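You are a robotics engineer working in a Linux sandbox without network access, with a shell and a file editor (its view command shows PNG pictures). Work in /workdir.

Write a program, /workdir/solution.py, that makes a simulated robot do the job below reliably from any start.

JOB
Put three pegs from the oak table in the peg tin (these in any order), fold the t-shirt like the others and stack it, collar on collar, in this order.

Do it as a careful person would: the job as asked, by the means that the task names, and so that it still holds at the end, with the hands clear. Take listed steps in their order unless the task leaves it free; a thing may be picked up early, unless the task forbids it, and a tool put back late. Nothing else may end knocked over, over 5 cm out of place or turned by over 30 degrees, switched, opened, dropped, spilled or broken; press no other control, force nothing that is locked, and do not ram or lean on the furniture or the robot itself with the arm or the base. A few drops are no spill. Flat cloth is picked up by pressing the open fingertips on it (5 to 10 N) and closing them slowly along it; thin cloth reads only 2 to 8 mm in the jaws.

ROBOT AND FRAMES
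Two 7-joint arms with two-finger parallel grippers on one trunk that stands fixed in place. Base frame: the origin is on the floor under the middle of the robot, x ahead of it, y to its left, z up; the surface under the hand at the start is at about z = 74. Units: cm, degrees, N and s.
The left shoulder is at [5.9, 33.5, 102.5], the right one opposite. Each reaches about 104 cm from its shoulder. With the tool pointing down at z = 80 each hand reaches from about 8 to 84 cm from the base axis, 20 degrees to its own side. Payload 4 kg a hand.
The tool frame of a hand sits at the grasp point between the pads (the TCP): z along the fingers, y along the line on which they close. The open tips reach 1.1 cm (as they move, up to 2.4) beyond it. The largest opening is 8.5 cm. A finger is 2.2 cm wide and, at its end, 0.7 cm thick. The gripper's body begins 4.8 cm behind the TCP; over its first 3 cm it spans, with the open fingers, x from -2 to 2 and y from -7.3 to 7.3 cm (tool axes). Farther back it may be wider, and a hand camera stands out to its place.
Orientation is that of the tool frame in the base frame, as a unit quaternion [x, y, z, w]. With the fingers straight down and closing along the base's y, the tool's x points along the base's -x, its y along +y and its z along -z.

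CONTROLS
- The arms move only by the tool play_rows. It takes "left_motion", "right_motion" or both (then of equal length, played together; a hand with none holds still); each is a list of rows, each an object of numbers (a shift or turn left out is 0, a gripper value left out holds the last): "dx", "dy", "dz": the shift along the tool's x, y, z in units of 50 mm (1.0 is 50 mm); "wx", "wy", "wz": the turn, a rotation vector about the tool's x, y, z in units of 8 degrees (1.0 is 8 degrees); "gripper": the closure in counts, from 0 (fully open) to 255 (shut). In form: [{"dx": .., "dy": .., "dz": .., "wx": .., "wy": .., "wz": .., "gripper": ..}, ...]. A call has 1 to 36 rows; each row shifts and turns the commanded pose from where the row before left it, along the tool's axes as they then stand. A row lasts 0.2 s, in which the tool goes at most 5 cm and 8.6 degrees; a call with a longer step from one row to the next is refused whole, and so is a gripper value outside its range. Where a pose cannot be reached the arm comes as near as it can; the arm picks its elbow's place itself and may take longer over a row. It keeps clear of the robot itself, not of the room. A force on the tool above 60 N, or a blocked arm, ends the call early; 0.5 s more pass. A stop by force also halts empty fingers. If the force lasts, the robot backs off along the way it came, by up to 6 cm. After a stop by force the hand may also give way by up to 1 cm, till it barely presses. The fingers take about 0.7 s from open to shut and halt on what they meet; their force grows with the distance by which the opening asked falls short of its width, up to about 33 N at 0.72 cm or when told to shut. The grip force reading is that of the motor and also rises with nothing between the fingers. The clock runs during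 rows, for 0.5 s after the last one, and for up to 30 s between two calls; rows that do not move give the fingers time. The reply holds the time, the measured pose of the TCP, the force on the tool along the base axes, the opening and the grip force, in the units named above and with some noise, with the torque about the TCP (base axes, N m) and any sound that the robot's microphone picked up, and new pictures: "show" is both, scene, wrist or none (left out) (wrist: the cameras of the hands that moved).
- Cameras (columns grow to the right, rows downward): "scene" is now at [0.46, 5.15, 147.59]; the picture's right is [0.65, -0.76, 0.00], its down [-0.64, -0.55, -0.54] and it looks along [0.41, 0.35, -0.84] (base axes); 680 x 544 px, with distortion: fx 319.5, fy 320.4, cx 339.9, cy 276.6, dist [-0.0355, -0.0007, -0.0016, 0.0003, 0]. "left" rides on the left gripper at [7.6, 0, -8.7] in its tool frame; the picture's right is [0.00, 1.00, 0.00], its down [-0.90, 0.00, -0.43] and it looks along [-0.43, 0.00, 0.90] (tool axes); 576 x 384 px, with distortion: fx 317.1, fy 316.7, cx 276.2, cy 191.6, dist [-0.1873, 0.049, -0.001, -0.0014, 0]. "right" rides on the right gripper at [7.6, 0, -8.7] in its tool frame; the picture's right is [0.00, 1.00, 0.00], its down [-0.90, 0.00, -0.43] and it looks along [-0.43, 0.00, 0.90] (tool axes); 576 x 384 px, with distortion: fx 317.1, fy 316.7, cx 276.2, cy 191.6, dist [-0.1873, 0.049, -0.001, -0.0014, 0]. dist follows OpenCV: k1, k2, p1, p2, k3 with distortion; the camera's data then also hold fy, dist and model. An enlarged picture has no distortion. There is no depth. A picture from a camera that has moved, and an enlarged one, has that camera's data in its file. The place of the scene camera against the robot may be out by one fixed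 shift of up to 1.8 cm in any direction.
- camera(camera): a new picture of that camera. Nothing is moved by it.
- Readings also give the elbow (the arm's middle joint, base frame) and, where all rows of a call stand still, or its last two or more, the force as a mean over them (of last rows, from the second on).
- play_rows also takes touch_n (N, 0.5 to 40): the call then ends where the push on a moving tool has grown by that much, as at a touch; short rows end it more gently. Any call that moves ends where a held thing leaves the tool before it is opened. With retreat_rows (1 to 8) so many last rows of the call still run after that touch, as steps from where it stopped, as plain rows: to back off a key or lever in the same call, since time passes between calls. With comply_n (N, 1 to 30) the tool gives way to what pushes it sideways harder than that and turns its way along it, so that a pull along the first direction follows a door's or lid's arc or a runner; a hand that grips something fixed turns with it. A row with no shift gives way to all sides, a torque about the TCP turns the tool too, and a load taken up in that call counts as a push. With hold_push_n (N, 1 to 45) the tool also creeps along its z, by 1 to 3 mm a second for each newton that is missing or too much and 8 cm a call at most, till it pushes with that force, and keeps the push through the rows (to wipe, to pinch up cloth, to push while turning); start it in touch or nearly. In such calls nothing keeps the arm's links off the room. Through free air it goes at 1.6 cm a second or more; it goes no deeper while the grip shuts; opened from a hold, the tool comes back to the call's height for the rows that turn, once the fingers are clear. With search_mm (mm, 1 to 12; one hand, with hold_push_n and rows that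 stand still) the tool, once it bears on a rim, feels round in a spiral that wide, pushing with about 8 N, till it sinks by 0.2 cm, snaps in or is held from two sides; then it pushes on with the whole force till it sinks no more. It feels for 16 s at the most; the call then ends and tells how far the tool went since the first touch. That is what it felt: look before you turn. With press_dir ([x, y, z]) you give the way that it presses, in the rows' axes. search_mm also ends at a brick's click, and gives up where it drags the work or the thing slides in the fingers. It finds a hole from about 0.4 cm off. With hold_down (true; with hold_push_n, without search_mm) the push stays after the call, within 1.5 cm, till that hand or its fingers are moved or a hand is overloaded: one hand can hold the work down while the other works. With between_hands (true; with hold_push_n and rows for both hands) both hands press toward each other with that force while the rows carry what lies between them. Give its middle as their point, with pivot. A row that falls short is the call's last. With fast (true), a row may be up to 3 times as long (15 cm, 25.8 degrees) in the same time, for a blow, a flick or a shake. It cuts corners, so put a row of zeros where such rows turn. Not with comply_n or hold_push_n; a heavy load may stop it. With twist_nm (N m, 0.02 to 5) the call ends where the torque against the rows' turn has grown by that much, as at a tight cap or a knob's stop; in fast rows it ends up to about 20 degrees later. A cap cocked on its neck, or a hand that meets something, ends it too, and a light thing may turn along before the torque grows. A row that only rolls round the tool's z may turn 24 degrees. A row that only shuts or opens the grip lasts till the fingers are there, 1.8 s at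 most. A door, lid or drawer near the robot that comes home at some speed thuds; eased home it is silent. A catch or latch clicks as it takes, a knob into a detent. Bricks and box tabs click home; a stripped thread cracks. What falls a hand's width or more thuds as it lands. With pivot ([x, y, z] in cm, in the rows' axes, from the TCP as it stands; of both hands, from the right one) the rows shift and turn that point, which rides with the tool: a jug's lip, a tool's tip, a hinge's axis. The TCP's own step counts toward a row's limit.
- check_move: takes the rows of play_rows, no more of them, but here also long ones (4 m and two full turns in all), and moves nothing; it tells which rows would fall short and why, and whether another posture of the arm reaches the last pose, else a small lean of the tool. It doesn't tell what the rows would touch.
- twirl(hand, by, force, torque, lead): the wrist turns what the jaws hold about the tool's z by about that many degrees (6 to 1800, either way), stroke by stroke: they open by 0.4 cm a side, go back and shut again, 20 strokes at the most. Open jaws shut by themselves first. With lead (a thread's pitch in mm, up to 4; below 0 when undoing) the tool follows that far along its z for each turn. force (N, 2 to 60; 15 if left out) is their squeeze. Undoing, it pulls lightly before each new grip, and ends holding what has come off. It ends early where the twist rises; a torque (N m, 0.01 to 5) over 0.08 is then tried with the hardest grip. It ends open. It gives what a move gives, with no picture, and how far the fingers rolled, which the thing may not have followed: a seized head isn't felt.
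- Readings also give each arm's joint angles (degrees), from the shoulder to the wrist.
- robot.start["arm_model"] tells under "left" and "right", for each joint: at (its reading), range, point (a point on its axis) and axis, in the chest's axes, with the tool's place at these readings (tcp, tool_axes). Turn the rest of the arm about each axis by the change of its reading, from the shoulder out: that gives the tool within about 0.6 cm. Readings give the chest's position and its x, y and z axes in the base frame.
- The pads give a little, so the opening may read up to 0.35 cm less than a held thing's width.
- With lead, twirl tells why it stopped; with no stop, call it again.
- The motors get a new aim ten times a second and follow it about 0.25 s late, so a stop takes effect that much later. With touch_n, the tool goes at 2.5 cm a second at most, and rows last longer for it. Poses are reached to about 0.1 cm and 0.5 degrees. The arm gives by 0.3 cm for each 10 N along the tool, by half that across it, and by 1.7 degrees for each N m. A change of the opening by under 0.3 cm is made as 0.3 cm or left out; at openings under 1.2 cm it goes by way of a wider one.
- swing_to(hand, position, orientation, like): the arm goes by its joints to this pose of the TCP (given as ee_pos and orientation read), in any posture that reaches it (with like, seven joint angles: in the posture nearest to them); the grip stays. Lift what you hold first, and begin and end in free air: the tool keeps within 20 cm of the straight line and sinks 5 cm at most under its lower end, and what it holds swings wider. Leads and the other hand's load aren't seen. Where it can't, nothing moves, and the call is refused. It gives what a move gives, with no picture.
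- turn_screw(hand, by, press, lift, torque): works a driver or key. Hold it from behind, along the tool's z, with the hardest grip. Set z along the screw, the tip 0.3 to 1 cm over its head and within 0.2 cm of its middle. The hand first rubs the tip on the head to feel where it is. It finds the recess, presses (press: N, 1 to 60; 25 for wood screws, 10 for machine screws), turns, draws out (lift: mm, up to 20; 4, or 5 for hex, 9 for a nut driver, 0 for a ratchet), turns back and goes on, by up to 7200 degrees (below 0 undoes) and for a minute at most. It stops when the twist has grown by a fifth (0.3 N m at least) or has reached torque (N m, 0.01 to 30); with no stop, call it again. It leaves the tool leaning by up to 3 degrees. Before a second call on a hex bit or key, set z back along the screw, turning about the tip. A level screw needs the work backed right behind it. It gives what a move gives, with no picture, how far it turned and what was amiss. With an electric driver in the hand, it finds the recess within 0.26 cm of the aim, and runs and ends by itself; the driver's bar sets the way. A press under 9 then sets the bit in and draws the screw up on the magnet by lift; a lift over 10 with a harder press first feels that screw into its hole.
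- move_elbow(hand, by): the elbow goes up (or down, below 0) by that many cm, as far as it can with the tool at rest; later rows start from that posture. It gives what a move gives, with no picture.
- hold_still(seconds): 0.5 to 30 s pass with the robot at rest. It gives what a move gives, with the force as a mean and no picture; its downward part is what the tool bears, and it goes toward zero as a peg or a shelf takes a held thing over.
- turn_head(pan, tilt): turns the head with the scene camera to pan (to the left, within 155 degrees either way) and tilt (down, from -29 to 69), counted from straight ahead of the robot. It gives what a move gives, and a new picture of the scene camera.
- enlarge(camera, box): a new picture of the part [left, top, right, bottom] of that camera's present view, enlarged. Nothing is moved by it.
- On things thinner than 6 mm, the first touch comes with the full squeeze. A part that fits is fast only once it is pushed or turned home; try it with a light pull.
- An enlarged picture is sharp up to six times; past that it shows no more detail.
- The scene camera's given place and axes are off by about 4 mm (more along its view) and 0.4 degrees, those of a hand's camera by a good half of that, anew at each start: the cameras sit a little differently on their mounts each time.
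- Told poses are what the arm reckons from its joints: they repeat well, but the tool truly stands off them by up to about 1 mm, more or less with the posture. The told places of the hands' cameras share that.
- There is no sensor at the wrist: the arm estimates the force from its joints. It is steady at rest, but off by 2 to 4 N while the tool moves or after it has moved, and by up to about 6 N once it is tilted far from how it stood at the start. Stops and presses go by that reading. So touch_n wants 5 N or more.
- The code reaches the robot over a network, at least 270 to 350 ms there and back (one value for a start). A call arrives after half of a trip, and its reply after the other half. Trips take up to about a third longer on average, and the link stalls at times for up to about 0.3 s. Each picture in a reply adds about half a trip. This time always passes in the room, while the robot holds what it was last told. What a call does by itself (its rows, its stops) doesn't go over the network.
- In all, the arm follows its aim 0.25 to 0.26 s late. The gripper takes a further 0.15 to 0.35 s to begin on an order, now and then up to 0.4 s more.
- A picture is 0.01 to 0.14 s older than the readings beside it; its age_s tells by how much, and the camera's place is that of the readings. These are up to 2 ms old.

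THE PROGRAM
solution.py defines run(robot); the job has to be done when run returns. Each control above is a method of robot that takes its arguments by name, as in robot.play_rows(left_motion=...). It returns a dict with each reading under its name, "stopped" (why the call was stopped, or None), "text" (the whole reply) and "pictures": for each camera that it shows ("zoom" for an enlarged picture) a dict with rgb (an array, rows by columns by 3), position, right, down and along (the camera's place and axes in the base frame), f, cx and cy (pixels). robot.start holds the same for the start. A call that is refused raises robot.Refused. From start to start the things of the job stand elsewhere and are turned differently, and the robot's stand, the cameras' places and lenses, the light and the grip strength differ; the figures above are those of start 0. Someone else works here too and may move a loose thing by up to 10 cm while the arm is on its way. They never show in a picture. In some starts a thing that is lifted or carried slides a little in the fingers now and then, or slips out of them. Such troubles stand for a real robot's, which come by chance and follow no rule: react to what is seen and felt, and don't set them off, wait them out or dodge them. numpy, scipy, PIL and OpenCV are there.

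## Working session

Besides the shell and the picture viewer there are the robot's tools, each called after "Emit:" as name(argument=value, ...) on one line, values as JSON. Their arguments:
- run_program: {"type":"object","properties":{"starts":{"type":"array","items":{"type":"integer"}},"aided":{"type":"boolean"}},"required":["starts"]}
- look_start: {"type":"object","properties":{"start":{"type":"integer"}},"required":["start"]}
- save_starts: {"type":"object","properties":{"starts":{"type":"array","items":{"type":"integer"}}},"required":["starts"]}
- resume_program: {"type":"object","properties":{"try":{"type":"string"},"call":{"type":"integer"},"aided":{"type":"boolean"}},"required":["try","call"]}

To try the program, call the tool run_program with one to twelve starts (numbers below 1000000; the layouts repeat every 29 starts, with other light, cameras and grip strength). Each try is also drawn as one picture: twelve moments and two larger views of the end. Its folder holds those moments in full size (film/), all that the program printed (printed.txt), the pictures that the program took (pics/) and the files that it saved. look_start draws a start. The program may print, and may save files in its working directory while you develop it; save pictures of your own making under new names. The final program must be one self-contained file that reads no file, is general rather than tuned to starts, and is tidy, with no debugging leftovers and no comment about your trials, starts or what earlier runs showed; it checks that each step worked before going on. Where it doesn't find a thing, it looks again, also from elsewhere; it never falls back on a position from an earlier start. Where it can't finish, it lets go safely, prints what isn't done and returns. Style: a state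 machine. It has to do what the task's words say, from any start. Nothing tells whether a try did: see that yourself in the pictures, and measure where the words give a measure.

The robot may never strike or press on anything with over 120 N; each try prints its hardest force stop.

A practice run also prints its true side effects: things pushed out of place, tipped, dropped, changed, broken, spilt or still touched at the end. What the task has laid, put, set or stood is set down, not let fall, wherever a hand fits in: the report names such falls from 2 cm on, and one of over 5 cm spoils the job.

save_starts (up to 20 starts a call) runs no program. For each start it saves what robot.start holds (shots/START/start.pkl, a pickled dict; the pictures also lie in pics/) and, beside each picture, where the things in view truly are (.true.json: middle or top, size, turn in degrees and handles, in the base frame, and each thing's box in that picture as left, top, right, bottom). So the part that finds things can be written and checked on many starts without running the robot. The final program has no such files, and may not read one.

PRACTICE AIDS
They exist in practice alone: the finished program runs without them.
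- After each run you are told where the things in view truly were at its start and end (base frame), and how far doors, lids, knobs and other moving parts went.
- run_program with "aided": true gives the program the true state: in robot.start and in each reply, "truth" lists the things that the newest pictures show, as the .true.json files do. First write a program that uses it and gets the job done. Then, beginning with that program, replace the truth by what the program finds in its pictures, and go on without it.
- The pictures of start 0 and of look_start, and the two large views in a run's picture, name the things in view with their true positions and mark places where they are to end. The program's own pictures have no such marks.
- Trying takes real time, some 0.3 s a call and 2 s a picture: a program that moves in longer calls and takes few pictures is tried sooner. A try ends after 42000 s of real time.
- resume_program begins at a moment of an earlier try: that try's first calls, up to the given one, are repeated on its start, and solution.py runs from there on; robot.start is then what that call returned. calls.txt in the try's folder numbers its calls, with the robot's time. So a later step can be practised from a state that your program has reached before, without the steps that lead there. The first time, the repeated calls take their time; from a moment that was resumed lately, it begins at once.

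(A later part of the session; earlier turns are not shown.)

```bash
cd /workdir && cat src/job.py
```

```text
# ---------------------------------------------------------------- the job

TWO_LAYERS, FOUR_LAYERS = 0.2, 0.52  # the least that the jaws read with so many layers of the cloth in them
PUSH, ARM_STIFFNESS = 7.0, 33.0
MOST_STEPS, MOST_PEG_TRIES, MOST_PINCHES = 130, 16, 48
SLOTS = (-2.1, 2.1, 0.0)  # where the pegs lie in the tin, from its middle line
# A corner of the pattern: where it is pinched, a place out beyond it, and how far from there it is still that corner.
Corner = namedtuple("Corner", "pinch beyond leeway")
HEM = {side: Corner(np.array([1.7, 15.6 * side]), np.array([-3, 20.3 * side]), 7) for side in (1, -1)}
SLEEVE = {side: Corner(np.array([36.5, 24 * side]), np.array([39.5, 30.5 * side]), 18) for side in (1, -1)}
# The pairs of corners to hang the shirt by, each with a cost: the hem tends to roll up, the shoulders to flop over.
EDGES = ((SLEEVE[1], HEM[1], 0), (SLEEVE[-1], HEM[-1], 0), (HEM[1], HEM[-1], 2), (SLEEVE[1], SLEEVE[-1], 4))


def raised(postures, height):
    """The postures drawn back till the lowest corners of the fingertips are at a height."""
    return {hand: p._replace(tip=p.tip + p.pointing * (height + 1.1 * length(p.pointing[:2])) / p.pointing[2])
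            for hand, p in postures.items()}


def shortfall(opening):
    """How much less far the fingers reach at an opening than when they are nearly shut."""
    return np.interp(opening, [4, 5, 6, 7, 8.5], [0, 0.15, 0.35, 0.62, 1.15])


class Job(Arms):
    """A state machine: each state is a method that does one step, or checks the last, and returns the next state."""

    def __init__(self, robot):
        super().__init__(robot)
        self.head = self.scene = self.table = self.tin = self.tin_home = self.pile = self.room = None
        self.correction = np.zeros(3)
        self.pegs_in = self.peg_tries = self.peg_searches = self.tin_picks = 0
        self.not_pegs, self.found_pegs = [], []
        self.holding, self.last_lay, self.second_side, self.target = (), None, None, None
        self.pinches = self.misses = self.pairs = self.hangs = self.tin_misses = self.slides = 0
        self.stacked = False

    def run(self):
        self.work_from(self.survey)
        self.work_from(self.return_tin)
        with suppress(Trouble):
            self.park()
        if self.pegs_in < 3:
            print(f"Not done: only {self.pegs_in} of the three pegs are in the tin.")
        if not self.stacked:
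            print("Not done: the t-shirt is not folded neatly on the pile.")
        if self.tin_home:
            print("Not done: the tin is not back in its place.")

    def work_from(self, state):
        troubles = 0
        for _ in range(MOST_STEPS):
            try:
                state, troubles = state(), 0
            except (Trouble, ValueError, IndexError) as trouble:  # the last two come of a picture that makes no sense
                print(f"{state.__name__}: {trouble}")
                state, troubles = self.recover(state, trouble), troubles + 1
            if state is None or troubles > 6:
                return

    # ---- looking

    def zoom(self, points, margin):
        pixels = View(self.head, self.correction).pixels(points)
        size = self.head["rgb"].shape[1::-1]
        box = np.clip([pixels.min(axis=0) - margin, pixels.max(axis=0) + margin], 0, size)
        reply = self.call("enlarge", camera="scene", box=box.round().astype(int).ravel().tolist())
        return View(reply["pictures"]["zoom"], self.correction)

    def turn_head(self, place):
        tilt = np.degrees(np.arctan2(73, length(place) - 10))
        self.head = self.call("turn_head", pan=float(bearing(place)), tilt=float(tilt))["pictures"]["scene"]

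    def look(self):
        """Take the hands out of the way and see how everything lies now."""
        self.park()
        self.scene = Scene(self.zoom(above(rectangle(self.table, 0.0, TABLE_SIZE), 0), 12), self.table)
        self.note_tin(self.scene.tin())
        self.pile = self.scene.pile(self.pile) or self.pile
        if self.tin is None or self.pile is None:
            raise OutOfSight("the tin or the pile is not in sight")
        self.room = make_room(self.scene.top, self.pile, self.tin)

    def note_tin(self, tin):
        """Keep the tin's new place, with its ends named as before."""
        if tin and self.tin:
            tin = tin._replace(angle=self.tin.angle + wrap(tin.angle - self.tin.angle, 180))
        self.tin = tin or self.tin

    def shirt(self, height):
        self.look()
        pile = depth(self.scene.covered(self.pile, PILE_SIZE + 2, PILE_HEIGHT)) > -1
        piece = self.scene.cloth_on(self.pile)
        loose = pieces(self.scene.white & ~(pile if piece is None else pile & piece), 100)
        if not loose:
            raise OutOfSight("no loose shirt is in sight")
        return Shirt(self.scene, loose[0], height, self.room.hands < 1.5)

    def wrist_view(self, hand):
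        return View(self.call("camera", camera=hand)["pictures"][hand])

    def look_down(self, place, height, short):
        """Take a hand's camera over a place, with the fingertips `short` of it. Tells which hand that is."""
        postures = {}
        for hand in HANDS:
            way = outward(hand, place)
            tip = above(place - short * heading(way), height)
            postures[hand] = hold_posture(hand, tip, way, wish=aim(way, 24))
        hand = min(HANDS, key=lambda name: postures[name].cost + length(place - SHOULDER[name][:2]) / 50)
        self.park()
        self.move(self.arcs({hand: postures[hand]}, 8.5) + [{hand: postures[hand]}], 1.5)
        return hand

    def survey(self):
        """Find the table, and turn the head to it."""
        for hand in HANDS:
            self.reset(hand)
        for pan in (0.0, 25.0, -25.0):
            self.turn_head(60 * heading(pan))
            self.turn_head(find_table(View(self.head)))
            self.table = find_table(View(self.head))
            scene = Scene(View(self.head), self.table)
            if scene.tin() and scene.pile():
                break
        self.look()
        return self.calibrate

    def calibrate(self):
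        """Find where the head's camera truly is from where it sees the fingertips."""
        eye, places = self.scene.view.position, PLAN[::8, ::8][depth(self.scene.bare())[::8, ::8] > 6.5]
        tips = eye + (above(places, 0) - eye) * (1 - 15 / (eye[2] - TABLE))
        unclear = [peg.centre for peg in self.visible_pegs()]
        unclear += [self.scene.view.behind(self.tip(hand)) for hand in HANDS]
        goals = {}
        for hand in HANDS:
            ways = bearing(places) - 80 * SIDE[hand]
            costs = effort(hand, tips, aim(ways, 30), ways) + length(places - self.table - [0, 30 * SIDE[hand]]) / 20
            costs += sum(over(length(places - place), 15, 11) for place in unclear)
            best = np.argmin(costs + sum(over(length(tips - goal.tip), 35, 22) for goal in goals.values()))
            goals[hand] = Posture(tips[best], aim(ways[best], 30), ways[best])
        self.move(self.arcs(goals, 0.0) + [goals], 1.5)
        rays = [fingertip_ray(self.zoom(self.tip(hand)[None], 56), self.tip(hand), self.axes(hand)) for hand in HANDS]
        off_rays = [np.eye(3) - np.outer(ray, ray) for ray in rays]
        sideways = np.concatenate(off_rays + [0.05 * np.eye(3)])
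        misses = np.concatenate([off @ (self.tip(hand) - eye) for off, hand in zip(off_rays, HANDS)] + [np.zeros(3)])
        shift = np.linalg.lstsq(sideways, misses, rcond=None)[0]
        if length(shift) > 3.4 or length(sideways @ shift - misses) > 0.55:
            raise Trouble("the fingertips were not seen where they could be")
        self.correction = self.correction + shift
        self.table = find_table(View(self.head, self.correction))
        return self.move_peg

    # ---- pegs

    def worth_trying(self, pegs):
        """The pegs, without those that a close look has twice shown to be something else."""
        pegs = [peg for peg in pegs if sum(length(peg.centre - place) < 3 for place in self.not_pegs) < 2]
        return pegs if self.peg_tries < MOST_PEG_TRIES else []

    def visible_pegs(self):
        return self.worth_trying(find_pegs(self.scene.view, self.scene.bare(), 0.11))

    def slot(self, index=None):
        """The place in the tin of a peg; of the next one if none is named."""
        offset = SLOTS[self.pegs_in if index is None else index]
        return Place(self.tin.centre + offset * heading(self.tin.angle + 90), self.tin.angle)

    def peg_stop(self, peg):
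        """A free place on the table that is easy to reach both from a peg's place and from the tin."""
        places = PLAN[::20, ::20][depth(self.scene.bare())[::20, ::20] > 7]
        index, angles = grid(np.arange(len(places)), np.arange(0.0, 180, 30))
        stops = Place(places[index], angles)
        costs = carry_cost(peg_carries(peg, stops, 50)) + carry_cost(peg_carries(stops, self.slot(), 28))
        costs += length(stops.centre - peg.centre) / 100
        costs += sum(5 * (length(stops.centre - other.centre) < 12) for other in self.visible_pegs())
        return Place(stops.centre[costs.argmin()], angles[costs.argmin()])

    def pegs_below(self, view, place, radius=14, clear=0.18):
        """The pegs that a hand's picture shows on the table near a place."""
        below = Scene(view, self.table)
        bare = (self.scene.bare() | below.bare(0.1)) & ~below.covered(self.tin, TIN_SIZE - 1, TIN_HEIGHT)
        return self.worth_trying(find_pegs(view, bare & (length(PLAN - place) < radius), clear))

    def move_peg(self):
        """Take a peg to the tin or, where no one hand reaches both, to a stop at which the other hand takes it over."""
        self.look()
        pegs, self.found_pegs = self.found_pegs + self.visible_pegs(), []
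        if self.pegs_in == 3 or not pegs:
            return self.check_tin
        self.peg_tries += 1
        if sample(from_tin(self.tin), pegs[0].centre) < 5.5 and self.slides < 3:
            self.free_peg(*pegs)
            return self.move_peg
        home = carry_cost(peg_carries(pegs[0], self.slot(), 28)) < OUT_OF_REACH
        goal, steepest = (self.slot(), 28) if home else (self.peg_stop(pegs[0]), 50)
        hand, pick, put = best_carry(peg_carries(pegs[0], goal, steepest))
        self.move(self.arcs({hand: pick._replace(tip=pick.tip + 15 * UP)}, 5.0), 1.5)
        seen = self.pegs_below(self.wrist_view(hand), pegs[0].centre)
        near = [peg for peg in seen if length(peg.centre - pegs[0].centre) < 3]
        if not near:
            self.not_pegs.append(pegs[0].centre)
            raise Trouble("the hand's camera shows no peg there")
        _, pick, put = best_carry({hand: peg_carries(near[0], goal, steepest)[hand]})
        there = self.way(hand, pick, put)
        self.take_peg(hand, pick)
        try:
            self.move(there)
            self.put_peg(hand, self.over_tin(hand, put) if home else put)
        except Trouble:
            if self.opening(hand) > 0.4:
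                self.move(self.way(hand, self.posture(hand), pick))
                self.put_peg(hand, pick)
            raise
        self.pegs_in += int(home)
        return self.move_peg

    def way(self, hand, start, end, higher=0.0):
        cloth = self.scene.cloth()
        heap = cloth & ~self.scene.covered(self.pile, PILE_SIZE + 4, PILE_HEIGHT)
        near_things = depth(cloth | self.scene.tin_mask) > -8
        heights = np.maximum(np.interp(depth(heap), [-7, -3, 3], [5.5, 9, 16]), 8.5 * near_things) + higher
        return peg_way(hand, start, end, np.minimum(depth(self.scene.top) + 1, -depth(cloth)), heights)

    def take_peg(self, hand, pick, leeway=0.6):
        """Go down round a peg and grip it. The fingers may meet something `leeway` short of their place."""
        down = pick._replace(tip=pick.tip + 1.1 * length(pick.pointing[:2]) * UP)
        self.move([{hand: down._replace(tip=down.tip + rise * UP)} for rise in (7, 1.9 + leeway)])
        if self.move([{hand: down}], 0.2, touch_n=12) and self.tip(hand)[2] > down.tip[2] + leeway:
            raise Trouble("a finger came down on something")
        self.grip([hand], 0)
        if not 0.4 < self.opening(hand) < 2.3:
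            self.let_go([hand])
            raise Trouble("the jaws missed the peg")

    def over_tin(self, hand, put):
        """The posture over the peg's place in the tin, by the hand's camera or, failing that twice, the head's."""
        for _ in range(3):
            before, tin = self.slot(), tin_below(self.wrist_view(hand), self.tin)
            if tin is None:
                break
            self.note_tin(tin)
            yaw = put.yaw + self.tin.angle - before.angle
            turn = Rotation.from_euler("z", yaw - put.yaw, degrees=True)
            put = Posture(above(self.slot().centre, 0), turn.apply(put.pointing), yaw)
            if length(self.slot().centre - before.centre) < 2.5:
                return put
            self.move([{hand: put._replace(tip=above(put.tip, 9))}])
        self.tin_misses += 1
        if self.tin_misses < 2:
            raise Trouble("the tin is not under the hand")
        return put

    def put_peg(self, hand, put, highest=4.2):
        """Lower the peg till it touches, and let it go unless the fingertips are then above `highest`."""
        self.move([{hand: put._replace(tip=above(put.tip, height))} for height in (7.5, 6)])
        self.move([{hand: put._replace(tip=above(put.tip, -0.2))}], 0.15, touch_n=7)
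        if self.opening(hand) < 0.4 or self.tip(hand)[2] > TABLE + highest:
            raise Trouble("the peg did not come down in its place")
        self.grip([hand], 2.6)
        self.move([{hand: put._replace(tip=above(put.tip, 8))}])

    def check_tin(self):
        """Count the pegs in the tin. One that has slipped into it, or onto its rim, goes back on the table first."""
        self.look()
        view = self.wrist_view(self.look_down(self.tin.centre, 24, 2.5))
        tin = tin_below(view, self.tin)
        if tin is None:
            raise Trouble("the tin is not under the hand")
        self.note_tin(tin)
        pegs, astride = pegs_in_tin(view, self.tin), peg_on_rim(view, self.tin)
        self.pegs_in = min(self.pegs_in, len(pegs))
        if self.pegs_in < 3 and astride and self.tin_picks < 7:
            self.take_from_tin(astride, TIN_HEIGHT)
            return self.check_tin
        if self.pegs_in < min(len(pegs), 3) and self.tin_picks < 3:
            self.take_from_tin(self.stray(pegs), TIN_FLOOR)
            return self.check_tin
        self.pegs_in = min(len(pegs), 3)
        if self.pegs_in == 3:
            return self.make_way
        self.found_pegs = (self.visible_pegs() or self.pegs_below(view, self.tin.centre, 18, 0.13))[:1]
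        if self.found_pegs:
            return self.move_peg
        return self.search_pegs if self.peg_searches < 2 else self.make_way

    def stray(self, pegs):
        """Of the pegs in the tin, the one that lies least like those that were put there."""
< truncated lines 291-384 >
...    self.holding, self.misses, self.last_lay = tuple(grip.postures), 0, None
                return
            self.move([{hand: p._replace(opening=opening) for hand, p in raised(weak, rise).items()}
                       for rise in (0.3, 0.5, 0.7, 0.9, thickness)])
        self.let_go(tuple(grip.postures))
        self.misses += 1
        raise Trouble("a pinch took too little cloth")

    def press(self, postures, opening):
        """Press the open fingertips on the cloth."""
        free = {hand: self.now[hand + "_contact_force"][2] for hand in postures}
        self.move([raised(postures, -shortfall(opening))], 0.15)
        for _ in range(3):
            lacks = {hand: PUSH - (self.now[hand + "_contact_force"][2] - free[hand]) for hand in postures}
            if all(-8 < lack < 3.5 for lack in lacks.values()):
                break
            rows = {hand + "_motion": [{"dz": lack / ARM_STIFFNESS / 5}] for hand, lack in lacks.items()}
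            self.call("play_rows", **rows)

    def shut(self, hands, opening, patient):
        """Close the fingertips slowly along the cloth, and rise as they grow longer.

        Rows that do not stir the hand wait for the fingers.
        """
        step, stir, waits = (1.0, 0.0, 0) if patient else (0.67, 0.02, 3)
        widths = np.maximum(opening - step * np.arange(1, opening / step + 1 + waits), 0)
        before, after = (shortfall(np.minimum(widths + lag * step, opening)) for lag in (2.5, 1.5))
        rows = [{"gripper": closure(width), "dz": -rise / 5, "dx": stir * (-1) ** index}
                for index, (width, rise) in enumerate(zip(widths, before - after))]
        self.call("play_rows", **{hand + "_motion": rows for hand in hands})

    def let_go(self, hands, stations=()):
        """Follow the stations, open the fingers at the last and back them out."""
        last = stations[-1] if stations else {hand: self.posture(hand) for hand in hands}
        out = [{hand: p._replace(tip=p.tip - back * p.pointing + rise * UP, opening=RELEASE_OPENING)
                for hand, p in last.items()}
               for back, rise in ((0, 0.1), (0, 0.2), (0, 0.3), (0, 0.4), (3.5, 0.4), (4, 4.5))]
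        self.move([*stations, *out])
        self.holding = ()

    def hang_and_lay(self, plan, taut=0.0):
        """Lift the pinched cloth till it hangs, part the hands till it is taut or `taut` long, and lay it down."""
        grip, up, down = plan.grip, plan.stops[:-3], plan.stops[-3:]
        self.move([station(grip, *stop) for stop in up], 1.5)
        if taut > grip.span + 1:
            felt = self.move([station(grip._replace(span=taut), *up[-1])], 0.3, touch_n=5)
            grip = grip._replace(span=length(self.tip("left") - self.tip("right")) - 1.0 * felt)
        self.lay(plan._replace(grip=grip, stops=down))

    def lay(self, plan):
        """Take the pinched cloth along a planned way, and let go at its end."""
        grip, stops = plan.grip, plan.stops
        stations = [station(grip, *stop) for stop in stops[:-2]]
        stations += [station(grip, *stop, trailing(plan.back)) for stop in stops[-2:]]
        for hand, posture in stations[-1].items():
            lowest = abs(tool_axes(posture).as_matrix()[2, :2]) @ [1.1, RELEASE_OPENING / 2 + 0.7]
            stations[-1][hand] = posture._replace(tip=posture.tip + max(lowest - 0.6, 0) * UP)
        try:
            self.let_go(self.holding, stations)
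        except Trouble:
            if max(length(self.tip(hand) - posture.tip) for hand, posture in stations[-1].items()) > 8:
                raise
            self.let_go(self.holding, stations[-1:])
        self.last_lay = plan

    def hold_at(self, shirt, end, margin=1.9):
        """Where to pinch the cloth by a place on its edge: farther in after each miss."""
        return shirt.inside(end, margin + 0.7 * self.misses)

    # ---- spreading the shirt

    def unfold(self):
        """Choose the next move toward a shirt that lies flat with its front up and one side folded under."""
        if self.pinches >= MOST_PINCHES:
            return None
        shirt = self.shirt(0.4)
        if self.pegs_in < 3 and self.visible_pegs():
            return self.move_peg
        if shirt.place and self.hangs < 6:
            if shirt.face_up and self.fold_first_side(shirt):
                return self.fold_second_side
            if self.lay_by_edge(shirt):
                return self.unfold
        self.hangs = 0
        if self.last_lay is None or self.pairs >= 4 or self.misses > 1 or not self.lay_by_pair(shirt):
            self.lay_by_end(shirt)
        return self.unfold

    def lay_by_end(self, shirt):
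        """Hang the shirt from one end: what hangs lowest is then a corner."""
        reachable = (grips(self.hold_at(shirt, end), shirt.centre, 45, ONE_HAND) for end in shirt.ends())
        plan = cheapest_plan(plan_cone(grip, self.room) for grip in next(filter(None, reachable), []))
        if plan is None:
            raise Trouble("the shirt is out of reach")
        self.pinch(plan.grip, 1.6)
        self.hang_and_lay(plan)
        self.pairs = 0

    def lay_by_pair(self, shirt):
        """Hang the shirt between an end that was held and the one that hung lowest. Tells whether it could."""
        back, aside = heading(self.last_lay.back), heading(self.last_lay.stops[-1][1])
        one_hand = len(self.last_lay.grip.postures) == 1
        for way in (0,) if one_hand else (1, -1) if self.pairs == 1 else (-1, 1):
            held = shirt.extreme(way * aside - 0.6 * back)
            lowest = shirt.ring[length(shirt.ring - held).argmax()] if one_hand else shirt.extreme(back)
            if length(held - lowest) <= 24:
                continue
            options = grips(self.hold_at(shirt, held), self.hold_at(shirt, lowest), 45)
            plan = cheapest_plan(plan_pair(grip._replace(span=grip.span + 4), self.room) for grip in options)
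            if plan:
                self.pinch(plan.grip, 1.8)
                self.hang_and_lay(plan._replace(grip=plan.grip._replace(span=plan.grip.span - 5)), plan.grip.span + 6)
                self.pairs += 1
                return True
        return False

    def lay_by_edge(self, shirt):
        """Hang the shirt by two neighbouring corners and lay it out front up. Tells whether it could."""
        options = []
        for *corners, cost in EDGES:
            ends = np.array([corner.pinch for corner in corners])
            beyond = shirt.at([corner.beyond for corner in corners])
            first, second = places = np.array([self.hold_at(shirt, end, 1.6) for end in beyond])
            cost += 2 * over(length(places - shirt.at(ends)) / [corner.leeway for corner in corners], 0.4, 1).sum()
            if self.last_lay and length(places.mean(axis=0) - self.last_lay.stops[-1][0]) < 8:
                cost += 2
            trail = np.sign(dot(across(first - second), shirt.centre - first)) * (1 if shirt.face_up else -1)
            options += [(cost, grip, ends, trail) for grip in grips(first, second, 45) if cost < 12 and grip.span > 24]
        best, taut = None, 0
        for cost, grip, ends, trail in sorted(options, key=lambda option: option[0] + total(option[1].postures)):
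            if best is None or cost + total(grip.postures) + 1.5 < best.cost:
                plan = plan_edge(grip, self.room, self.pile, ends, trail)
                if best is None or plan.cost + cost < best.cost:
                    best, taut = plan._replace(cost=plan.cost + cost), length(ends[0] - ends[1]) + 1.5
        if best:
            self.pinch(best.grip, 1.4)
            self.hang_and_lay(best, taut)
            self.hangs += 1
        return best is not None

    # ---- folding

    def fold_grips(self, shoulder, hem):
        """The grips on a fold line, a little in from its ends."""
        inward = unit(shoulder - hem) * (1 + 0.3 * self.misses)
        return grips(shoulder - 2.3 * inward, hem + 1.9 * inward, 25)

    def fold_first_side(self, shirt):
        """Fold one side under, and lay the shirt where the rest can be done. Tells whether it could."""
        lines = {side: shirt.fold_line(side) for side in (1, -1)}
        plans = [(plan_first_side(grip, self.room, self.pile, side), side)
                 for side, line in lines.items() if line for grip in self.fold_grips(*line)]
        plan, side = min(plans, key=lambda option: option[0].cost, default=(None, 0))
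        if plan is None or plan.cost > min(7 + 2.5 * self.hangs, 14.5):
            return False
        self.pinch(plan.grip, 1.2)
        self.hang_and_lay(plan, length(np.subtract(*fold_pinches(side))) + 2.5)
        self.hangs, self.second_side = self.hangs + 1, -side
        return True

    def folded_edges(self, shirt):
        """Where the cloth's two long edges lie, station by station from the hem to the shoulder."""
        middle, angle, _ = self.last_lay.stops[-1]
        line = placed(np.linspace([-18, 0], [17, 0], 15), middle + 9 * heading(self.last_lay.back), angle)
        if sample(shirt.field, line).min() < 1:
            raise Trouble("the shirt does not lie where it was laid")
        return np.array([shirt.crossing(point, heading(self.last_lay.back)) for point in line]).transpose(1, 0, 2)

    def fold_second_side(self):
        shirt, inward = self.shirt(1.0), heading(self.last_lay.back)
        crease, far_side = self.folded_edges(shirt)
        hem, shoulder, crooked = straight(crease)
        flat = shirt.place and shirt.face_up and shirt.fold_line(self.second_side)
        if crooked > 1.8 or np.ptp(length(far_side - crease)[:7]) > 3.3 or not flat:
            raise Trouble("the first side fold is not straight, or the rest is not flat")
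        along = unit(shoulder - hem)
        inward = across(along) * np.sign(dot(across(along), inward))
        neck = placed(NECK, *shirt.collar(self.second_side))[0]
        uneven = dot(neck - shoulder, inward) + CREEP - FOLD_WIDTH / 2
        if abs(uneven) > 1.9:
            raise Trouble(f"the collar would lie {abs(uneven):.1f} cm from the middle")
        width = FOLD_WIDTH - CREEP - SECOND_CREASE + 0.5 * uneven
        hem, shoulder = shirt.crossing((shoulder + hem) / 2 + width * inward, along)
        options = self.fold_grips(shoulder, hem)
        plan = cheapest_plan(tuck(grip._replace(span=grip.span + 1), bearing(-inward)) for grip in options)
        if plan is None:
            raise Trouble("the second side is out of reach")
        self.pinch(plan.grip, 1.2)
        self.lay(plan)
        return self.fold_onto_pile

    def fold_onto_pile(self):
        shirt = self.shirt(1.2)
        edges = self.folded_edges(shirt)
        hem, shoulder, crooked = straight(edges.mean(axis=0))
        widths, along = length(edges[0] - edges[1]), unit(shoulder - hem)
        if crooked > 1.5 or abs(np.median(widths) - FOLD_WIDTH) > 1.5 or widths.max() > FOLD_WIDTH + 2.7:
            raise Trouble(f"the strip is {widths.min():.1f} to {widths.max():.1f} cm wide")
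        hem = shirt.crossing((hem + shoulder) / 2, along)[0]
        collar = shirt.fit_top(np.arange(-7.7, 7.8, 0.7), Place(hem, bearing(along)))
        if collar is None or abs(dot(placed(NECK, *collar)[0] - hem, across(along))) > 1.9:
            raise Trouble("the collar is not in the middle of the strip")
        sides = shirt.crossing(hem + (dot(shirt.extreme(along) - hem, along) / 2 + 0.5) * along, across(along))
        self.target = self.pile_from_above().pile_below(self.pile) or self.pile
        self.park()
        options = stack_grips(sides.mean(axis=0), bearing(along), self.target)
        plan = cheapest_plan(stack(grip, self.target) for grip in options)
        if total(plan.grip.postures) > 2 * OUT_OF_REACH:
            raise Trouble("the strip is out of reach")
        self.pinch(plan.grip, 2.2, WIDE_OPENING, FOUR_LAYERS, 4)
        self.lay(plan)
        return self.check_stack

    def pile_from_above(self):
        """What a hand's camera shows over the pile, without the rows of the picture that hold the fingers."""
        hand = self.look_down(self.pile.centre, 35, 12.25)
        view = self.wrist_view(hand)
        view.rgb[int(view.pixels(self.tip(hand))[1]) - 10:] = 0
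        return Scene(view, self.table)

    def check_stack(self):
        """See that the shirt keeps to the pile's edges and to its size. If it does not, it is folded anew."""
        overhangs = self.pile_from_above().overhangs(self.target)
        self.stacked = overhangs.max() < 1.8 and overhangs.sum(axis=0).max() < 2.5
        if self.stacked:
            return None
        print(f"The shirt stands out past the pile by {overhangs.max():.1f} cm.")
        return self.take_off_pile if self.pinches < MOST_PINCHES - 20 else None

    def take_off_pile(self):
        """Take the shirt from the top of the pile, and lay it out on the table again."""
        options = grips(self.pile.centre, self.pile.centre + heading(self.pile.angle), 45, ONE_HAND)
        plan = cheapest_plan(plan_cone(grip, self.room) for grip in options)
        if plan is None:
            raise Trouble("the pile is out of reach")
        on_top = {hand: p._replace(tip=above(p.tip, PILE_HEIGHT + 0.6)) for hand, p in plan.grip.postures.items()}
        self.pinch(plan.grip._replace(postures=on_top), 2.5)
        self.hang_and_lay(plan._replace(stops=[(*plan.stops[0][:2], 30), *plan.stops[1:]]))
        self.target, self.pairs, self.hangs = None, 0, 0
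        return self.unfold

    # ---- troubles

    def recover(self, state, trouble):
        """Put down what the hands still hold, and choose the state to go on from."""
        if isinstance(trouble, OutOfSight):
            return self.take_off_pile if self.target else self.survey
        if state == self.move_peg:
            return self.check_tin
        if not self.holding:
            folding = state in (self.fold_second_side, self.fold_onto_pile)
            return self.unfold if folding and not 0 < self.misses < 3 else state
        self.pairs = self.hangs = 0
        with suppress(Trouble):
            self.lay_by_one_hand()
        if self.holding:
            self.grip(self.holding, RELEASE_OPENING)
            self.holding = ()
        return self.unfold

    def lay_by_one_hand(self):
        """Lay the hanging shirt out with the hand that holds it best, once the other one is out of the way."""
        hand = max(self.holding, key=lambda name: (self.opening(name) > 0.08, name == "left"))
        if self.opening(hand) < 0.08 or self.tip(hand)[2] < TABLE + 8:
            return
        for other in set(self.holding) - {hand}:
            self.grip([other], RELEASE_OPENING)
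            self.move(self.arcs({other: self.parking(other)}), 1.5)
        now, self.holding = self.posture(hand), (hand,)
        plan = plan_cone(Grip({hand: now}, now.tip[:2], now.yaw, 0.0), self.room)
        self.hang_and_lay(plan._replace(stops=plan.stops[1:]))


def run(robot):
    Job(robot).run()
```

View /workdir/tmp/a.png

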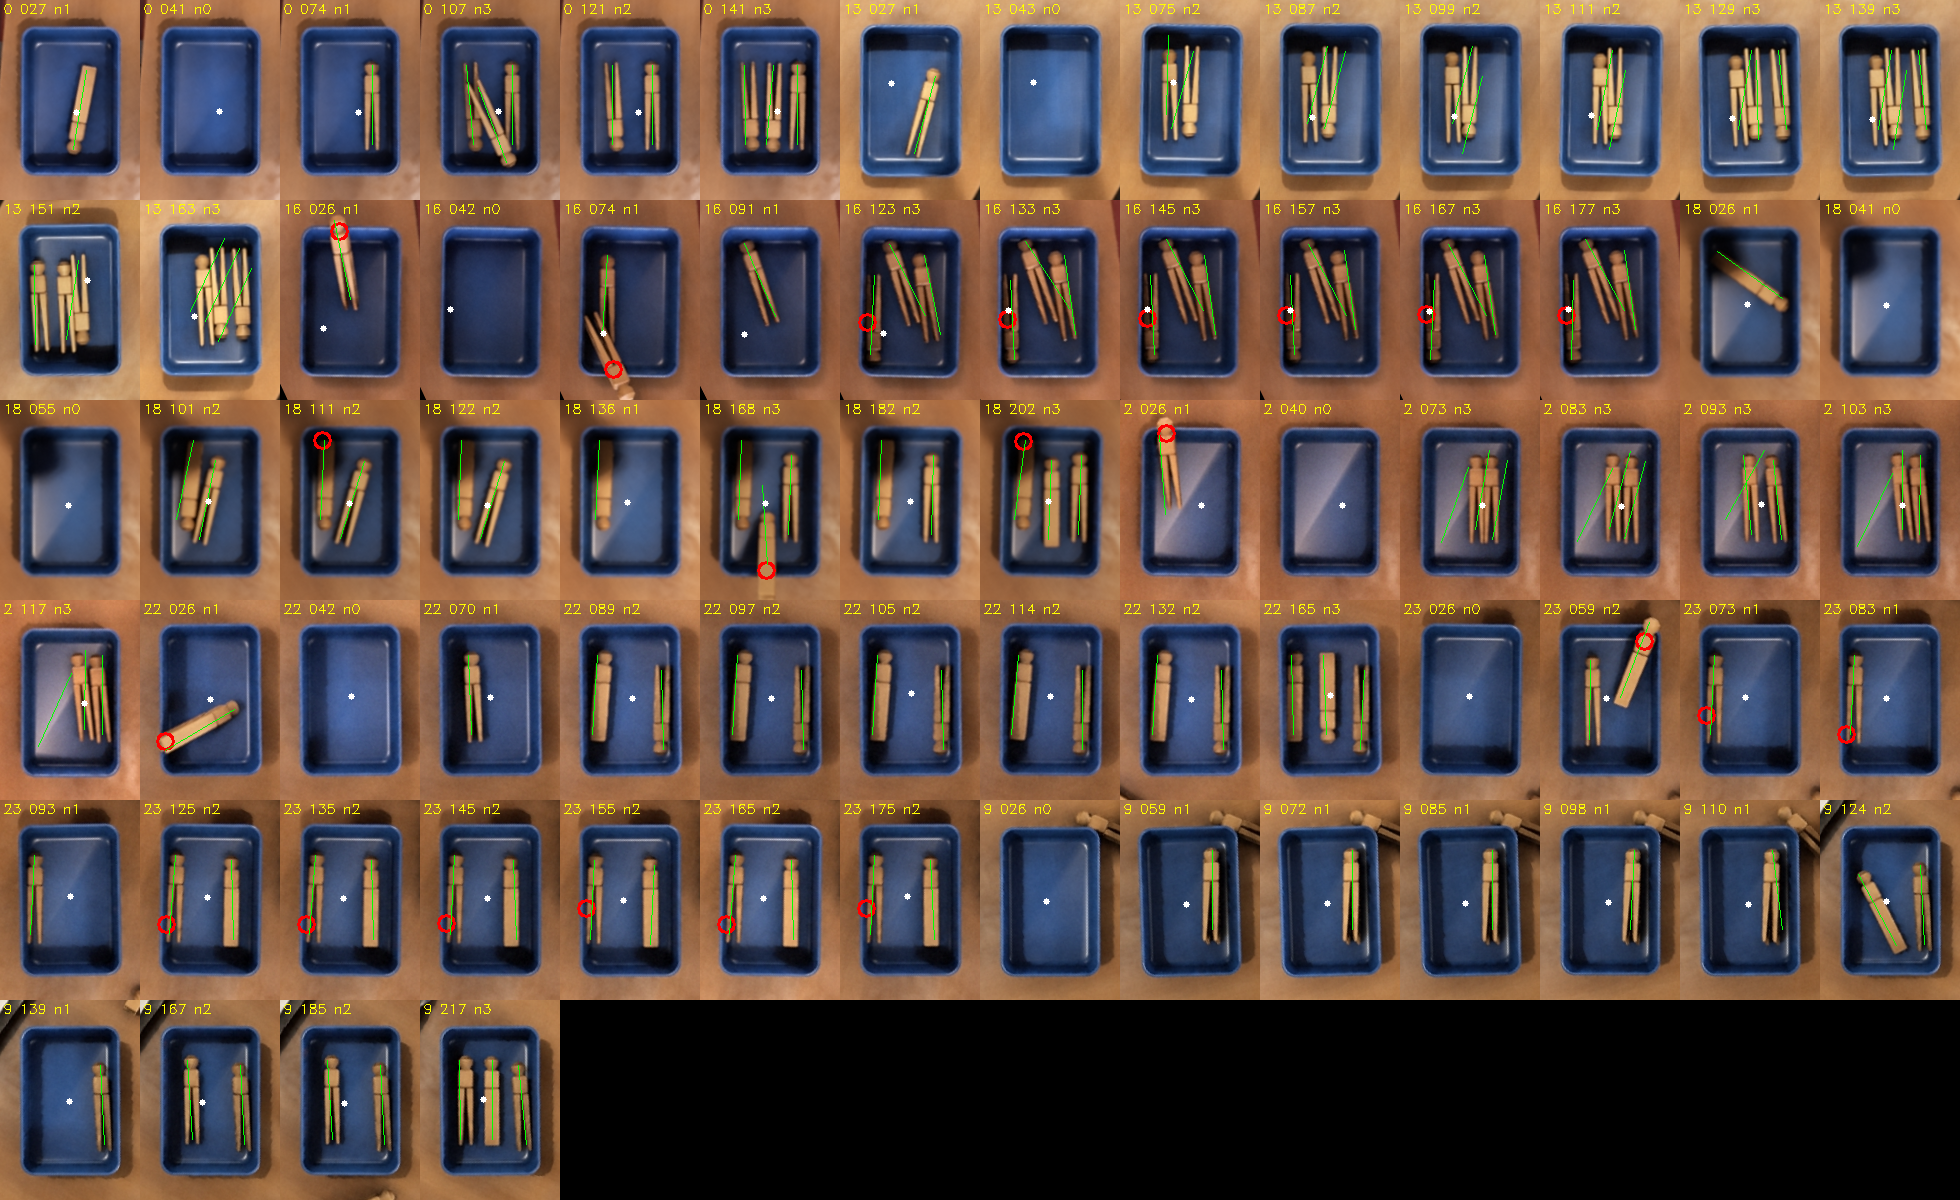

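```bash
cd /workdir && sed -n 286,386p src/job.py
```

```text
            return self.move_peg
        return self.search_pegs if self.peg_searches < 2 else self.make_way

    def stray(self, pegs):
        """Of the pegs in the tin, the one that lies least like those that were put there."""
        for centre, angle in map(self.slot, range(self.pegs_in)):
            pegs = sorted(pegs, key=lambda peg: length(peg.centre - centre) + abs(wrap(peg.angle - angle, 180)) / 9)[1:]
        return pegs[0]

    def take_from_tin(self, peg, height):
        """Take a peg from the tin's rim or floor, and put it on the table."""
        self.tin_picks += 1
        stop, inside = self.peg_stop(peg), height < TIN_HEIGHT
        hand, pick, put = best_carry({hand: (peg_postures(hand, peg, 5, 28), peg_postures(hand, stop, 40, 50))
                                      for hand in HANDS})
        pick = (leant_from_wall(pick, self.tin) if inside else pick)._replace(tip=pick.tip + height * UP)
        if self.parked(hand):
            self.park()
        self.move(self.arcs({hand: pick._replace(tip=pick.tip + 15 * UP)}, 2.9 if inside else 4.5), 1.5)
        self.take_peg(hand, pick, 2.2)
        self.move(self.way(hand, pick, put, height))
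        self.put_peg(hand, put, 7)

    def search_pegs(self):
        """Look with a hand's camera at the places that the heap, the pile and the tin hide from the head."""
        self.peg_searches += 1
        for thing in [*pieces(self.scene.white, 100), self.scene.tin_mask]:
            for place in sorted(PLAN[thing], key=length)[-1:]:
                self.found_pegs = self.pegs_below(self.wrist_view(self.look_down(place, 22, 8)), place)[:1]
                if self.found_pegs:
                    self.peg_searches -= 1
                    return self.move_peg
        return self.move_peg

    # ---- the tin

    def free_peg(self, peg, *others):
        """Slide the tin away from a peg that lies too near it for the fingers."""
        goals = self.scene.tin_places()
        gaps = sample(from_tin(self.tin), peg.centre + self.tin.centre - goals)
        self.slide_tin(goals, (8 - gaps).clip(0) + length(goals - self.tin.centre) / 10, [peg, *others])

    def make_way(self):
        """If the tin leaves too little room to spread the shirt, slide it aside."""
        self.look()
        spot = blocked_spot(self.scene.top, self.pile, self.tin)
        if spot is None or self.slides >= 6:
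            return self.unfold
        goals = self.scene.tin_places()
        self.slide_tin(goals, (52 - length(goals - spot)).clip(0) / 4 + length(goals - self.tin.centre) / 50)
        return self.make_way

    def return_tin(self):
        if self.tin_home is None:
            return None
        self.look()
        if length(self.tin.centre - self.tin_home.centre) < 2:
            self.tin_home = None
        elif self.slides < 11:
            self.slide_tin(self.tin_home.centre[None], np.zeros(1))
            return self.return_tin
        return None

    def slide_tin(self, goals, costs, pegs=()):
        """Take the tin by a wall and slide it to the best of some places."""
        self.slides += 1
        boxes = [rectangle(*self.pile, FOLDED_SIZE), *(rectangle(*peg, (PEG_LENGTH, PEG_WIDTH)) for peg in pegs)]
        things = np.any([self.scene.cloth(), *map(filled, boxes)], axis=0)
        hand, (grip, *_) = plan_slide(self.scene.top, things, self.tin, goals, costs)
        self.move(self.arcs({hand: grip._replace(tip=grip.tip + 13 * UP)}, 3.6), 1.5)
        self.move([{hand: grip._replace(tip=above(self.tin.centre, 9))}])
        self.note_tin(tin_below(self.wrist_view(hand), self.tin))
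        _, (grip, *way) = plan_slide(self.scene.top, things, self.tin, goals, costs, [hand])
        self.move([{hand: grip._replace(tip=grip.tip + rise * UP)} for rise in (6, 3)])
        if self.move([{hand: grip}], 0.2, touch_n=8):
            raise Trouble("a finger came down on the tin")
        self.tin_home = self.tin_home or self.tin
        self.tin = self.tin._replace(centre=self.tin.centre + (way[-1].tip - grip.tip)[:2])
        try:
            self.grip([hand], 0)
            self.move([{hand: posture} for posture in way], 0.4)
        finally:
            self.grip([hand], 3)
        self.move([{hand: self.posture(hand)._replace(tip=self.tip(hand) + 6 * UP)}])

    # ---- handling cloth

    def pinch(self, grip, thickness, opening=PINCH_OPENING, least=TWO_LAYERS, tries=2):
        """Take the cloth at a grip's places. A hand whose jaws then read less than `least` tries again."""
        self.pinches += 1
        self.move(self.arcs({hand: p._replace(tip=p.tip + 15 * UP) for hand, p in grip.postures.items()}, opening), 1.5)
        self.move([raised(grip.postures, 6), raised(grip.postures, thickness)])
        weak = grip.postures
        for attempt in range(tries):
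            self.press(weak, opening)
            self.shut(weak, opening, attempt > 0)
            weak = {hand: posture for hand, posture in weak.items() if self.opening(hand) < least}
            if not weak:
                self.holding, self.misses, self.last_lay = tuple(grip.postures), 0, None
                return
            self.move([{hand: p._replace(opening=opening) for hand, p in raised(weak, rise).items()}
```

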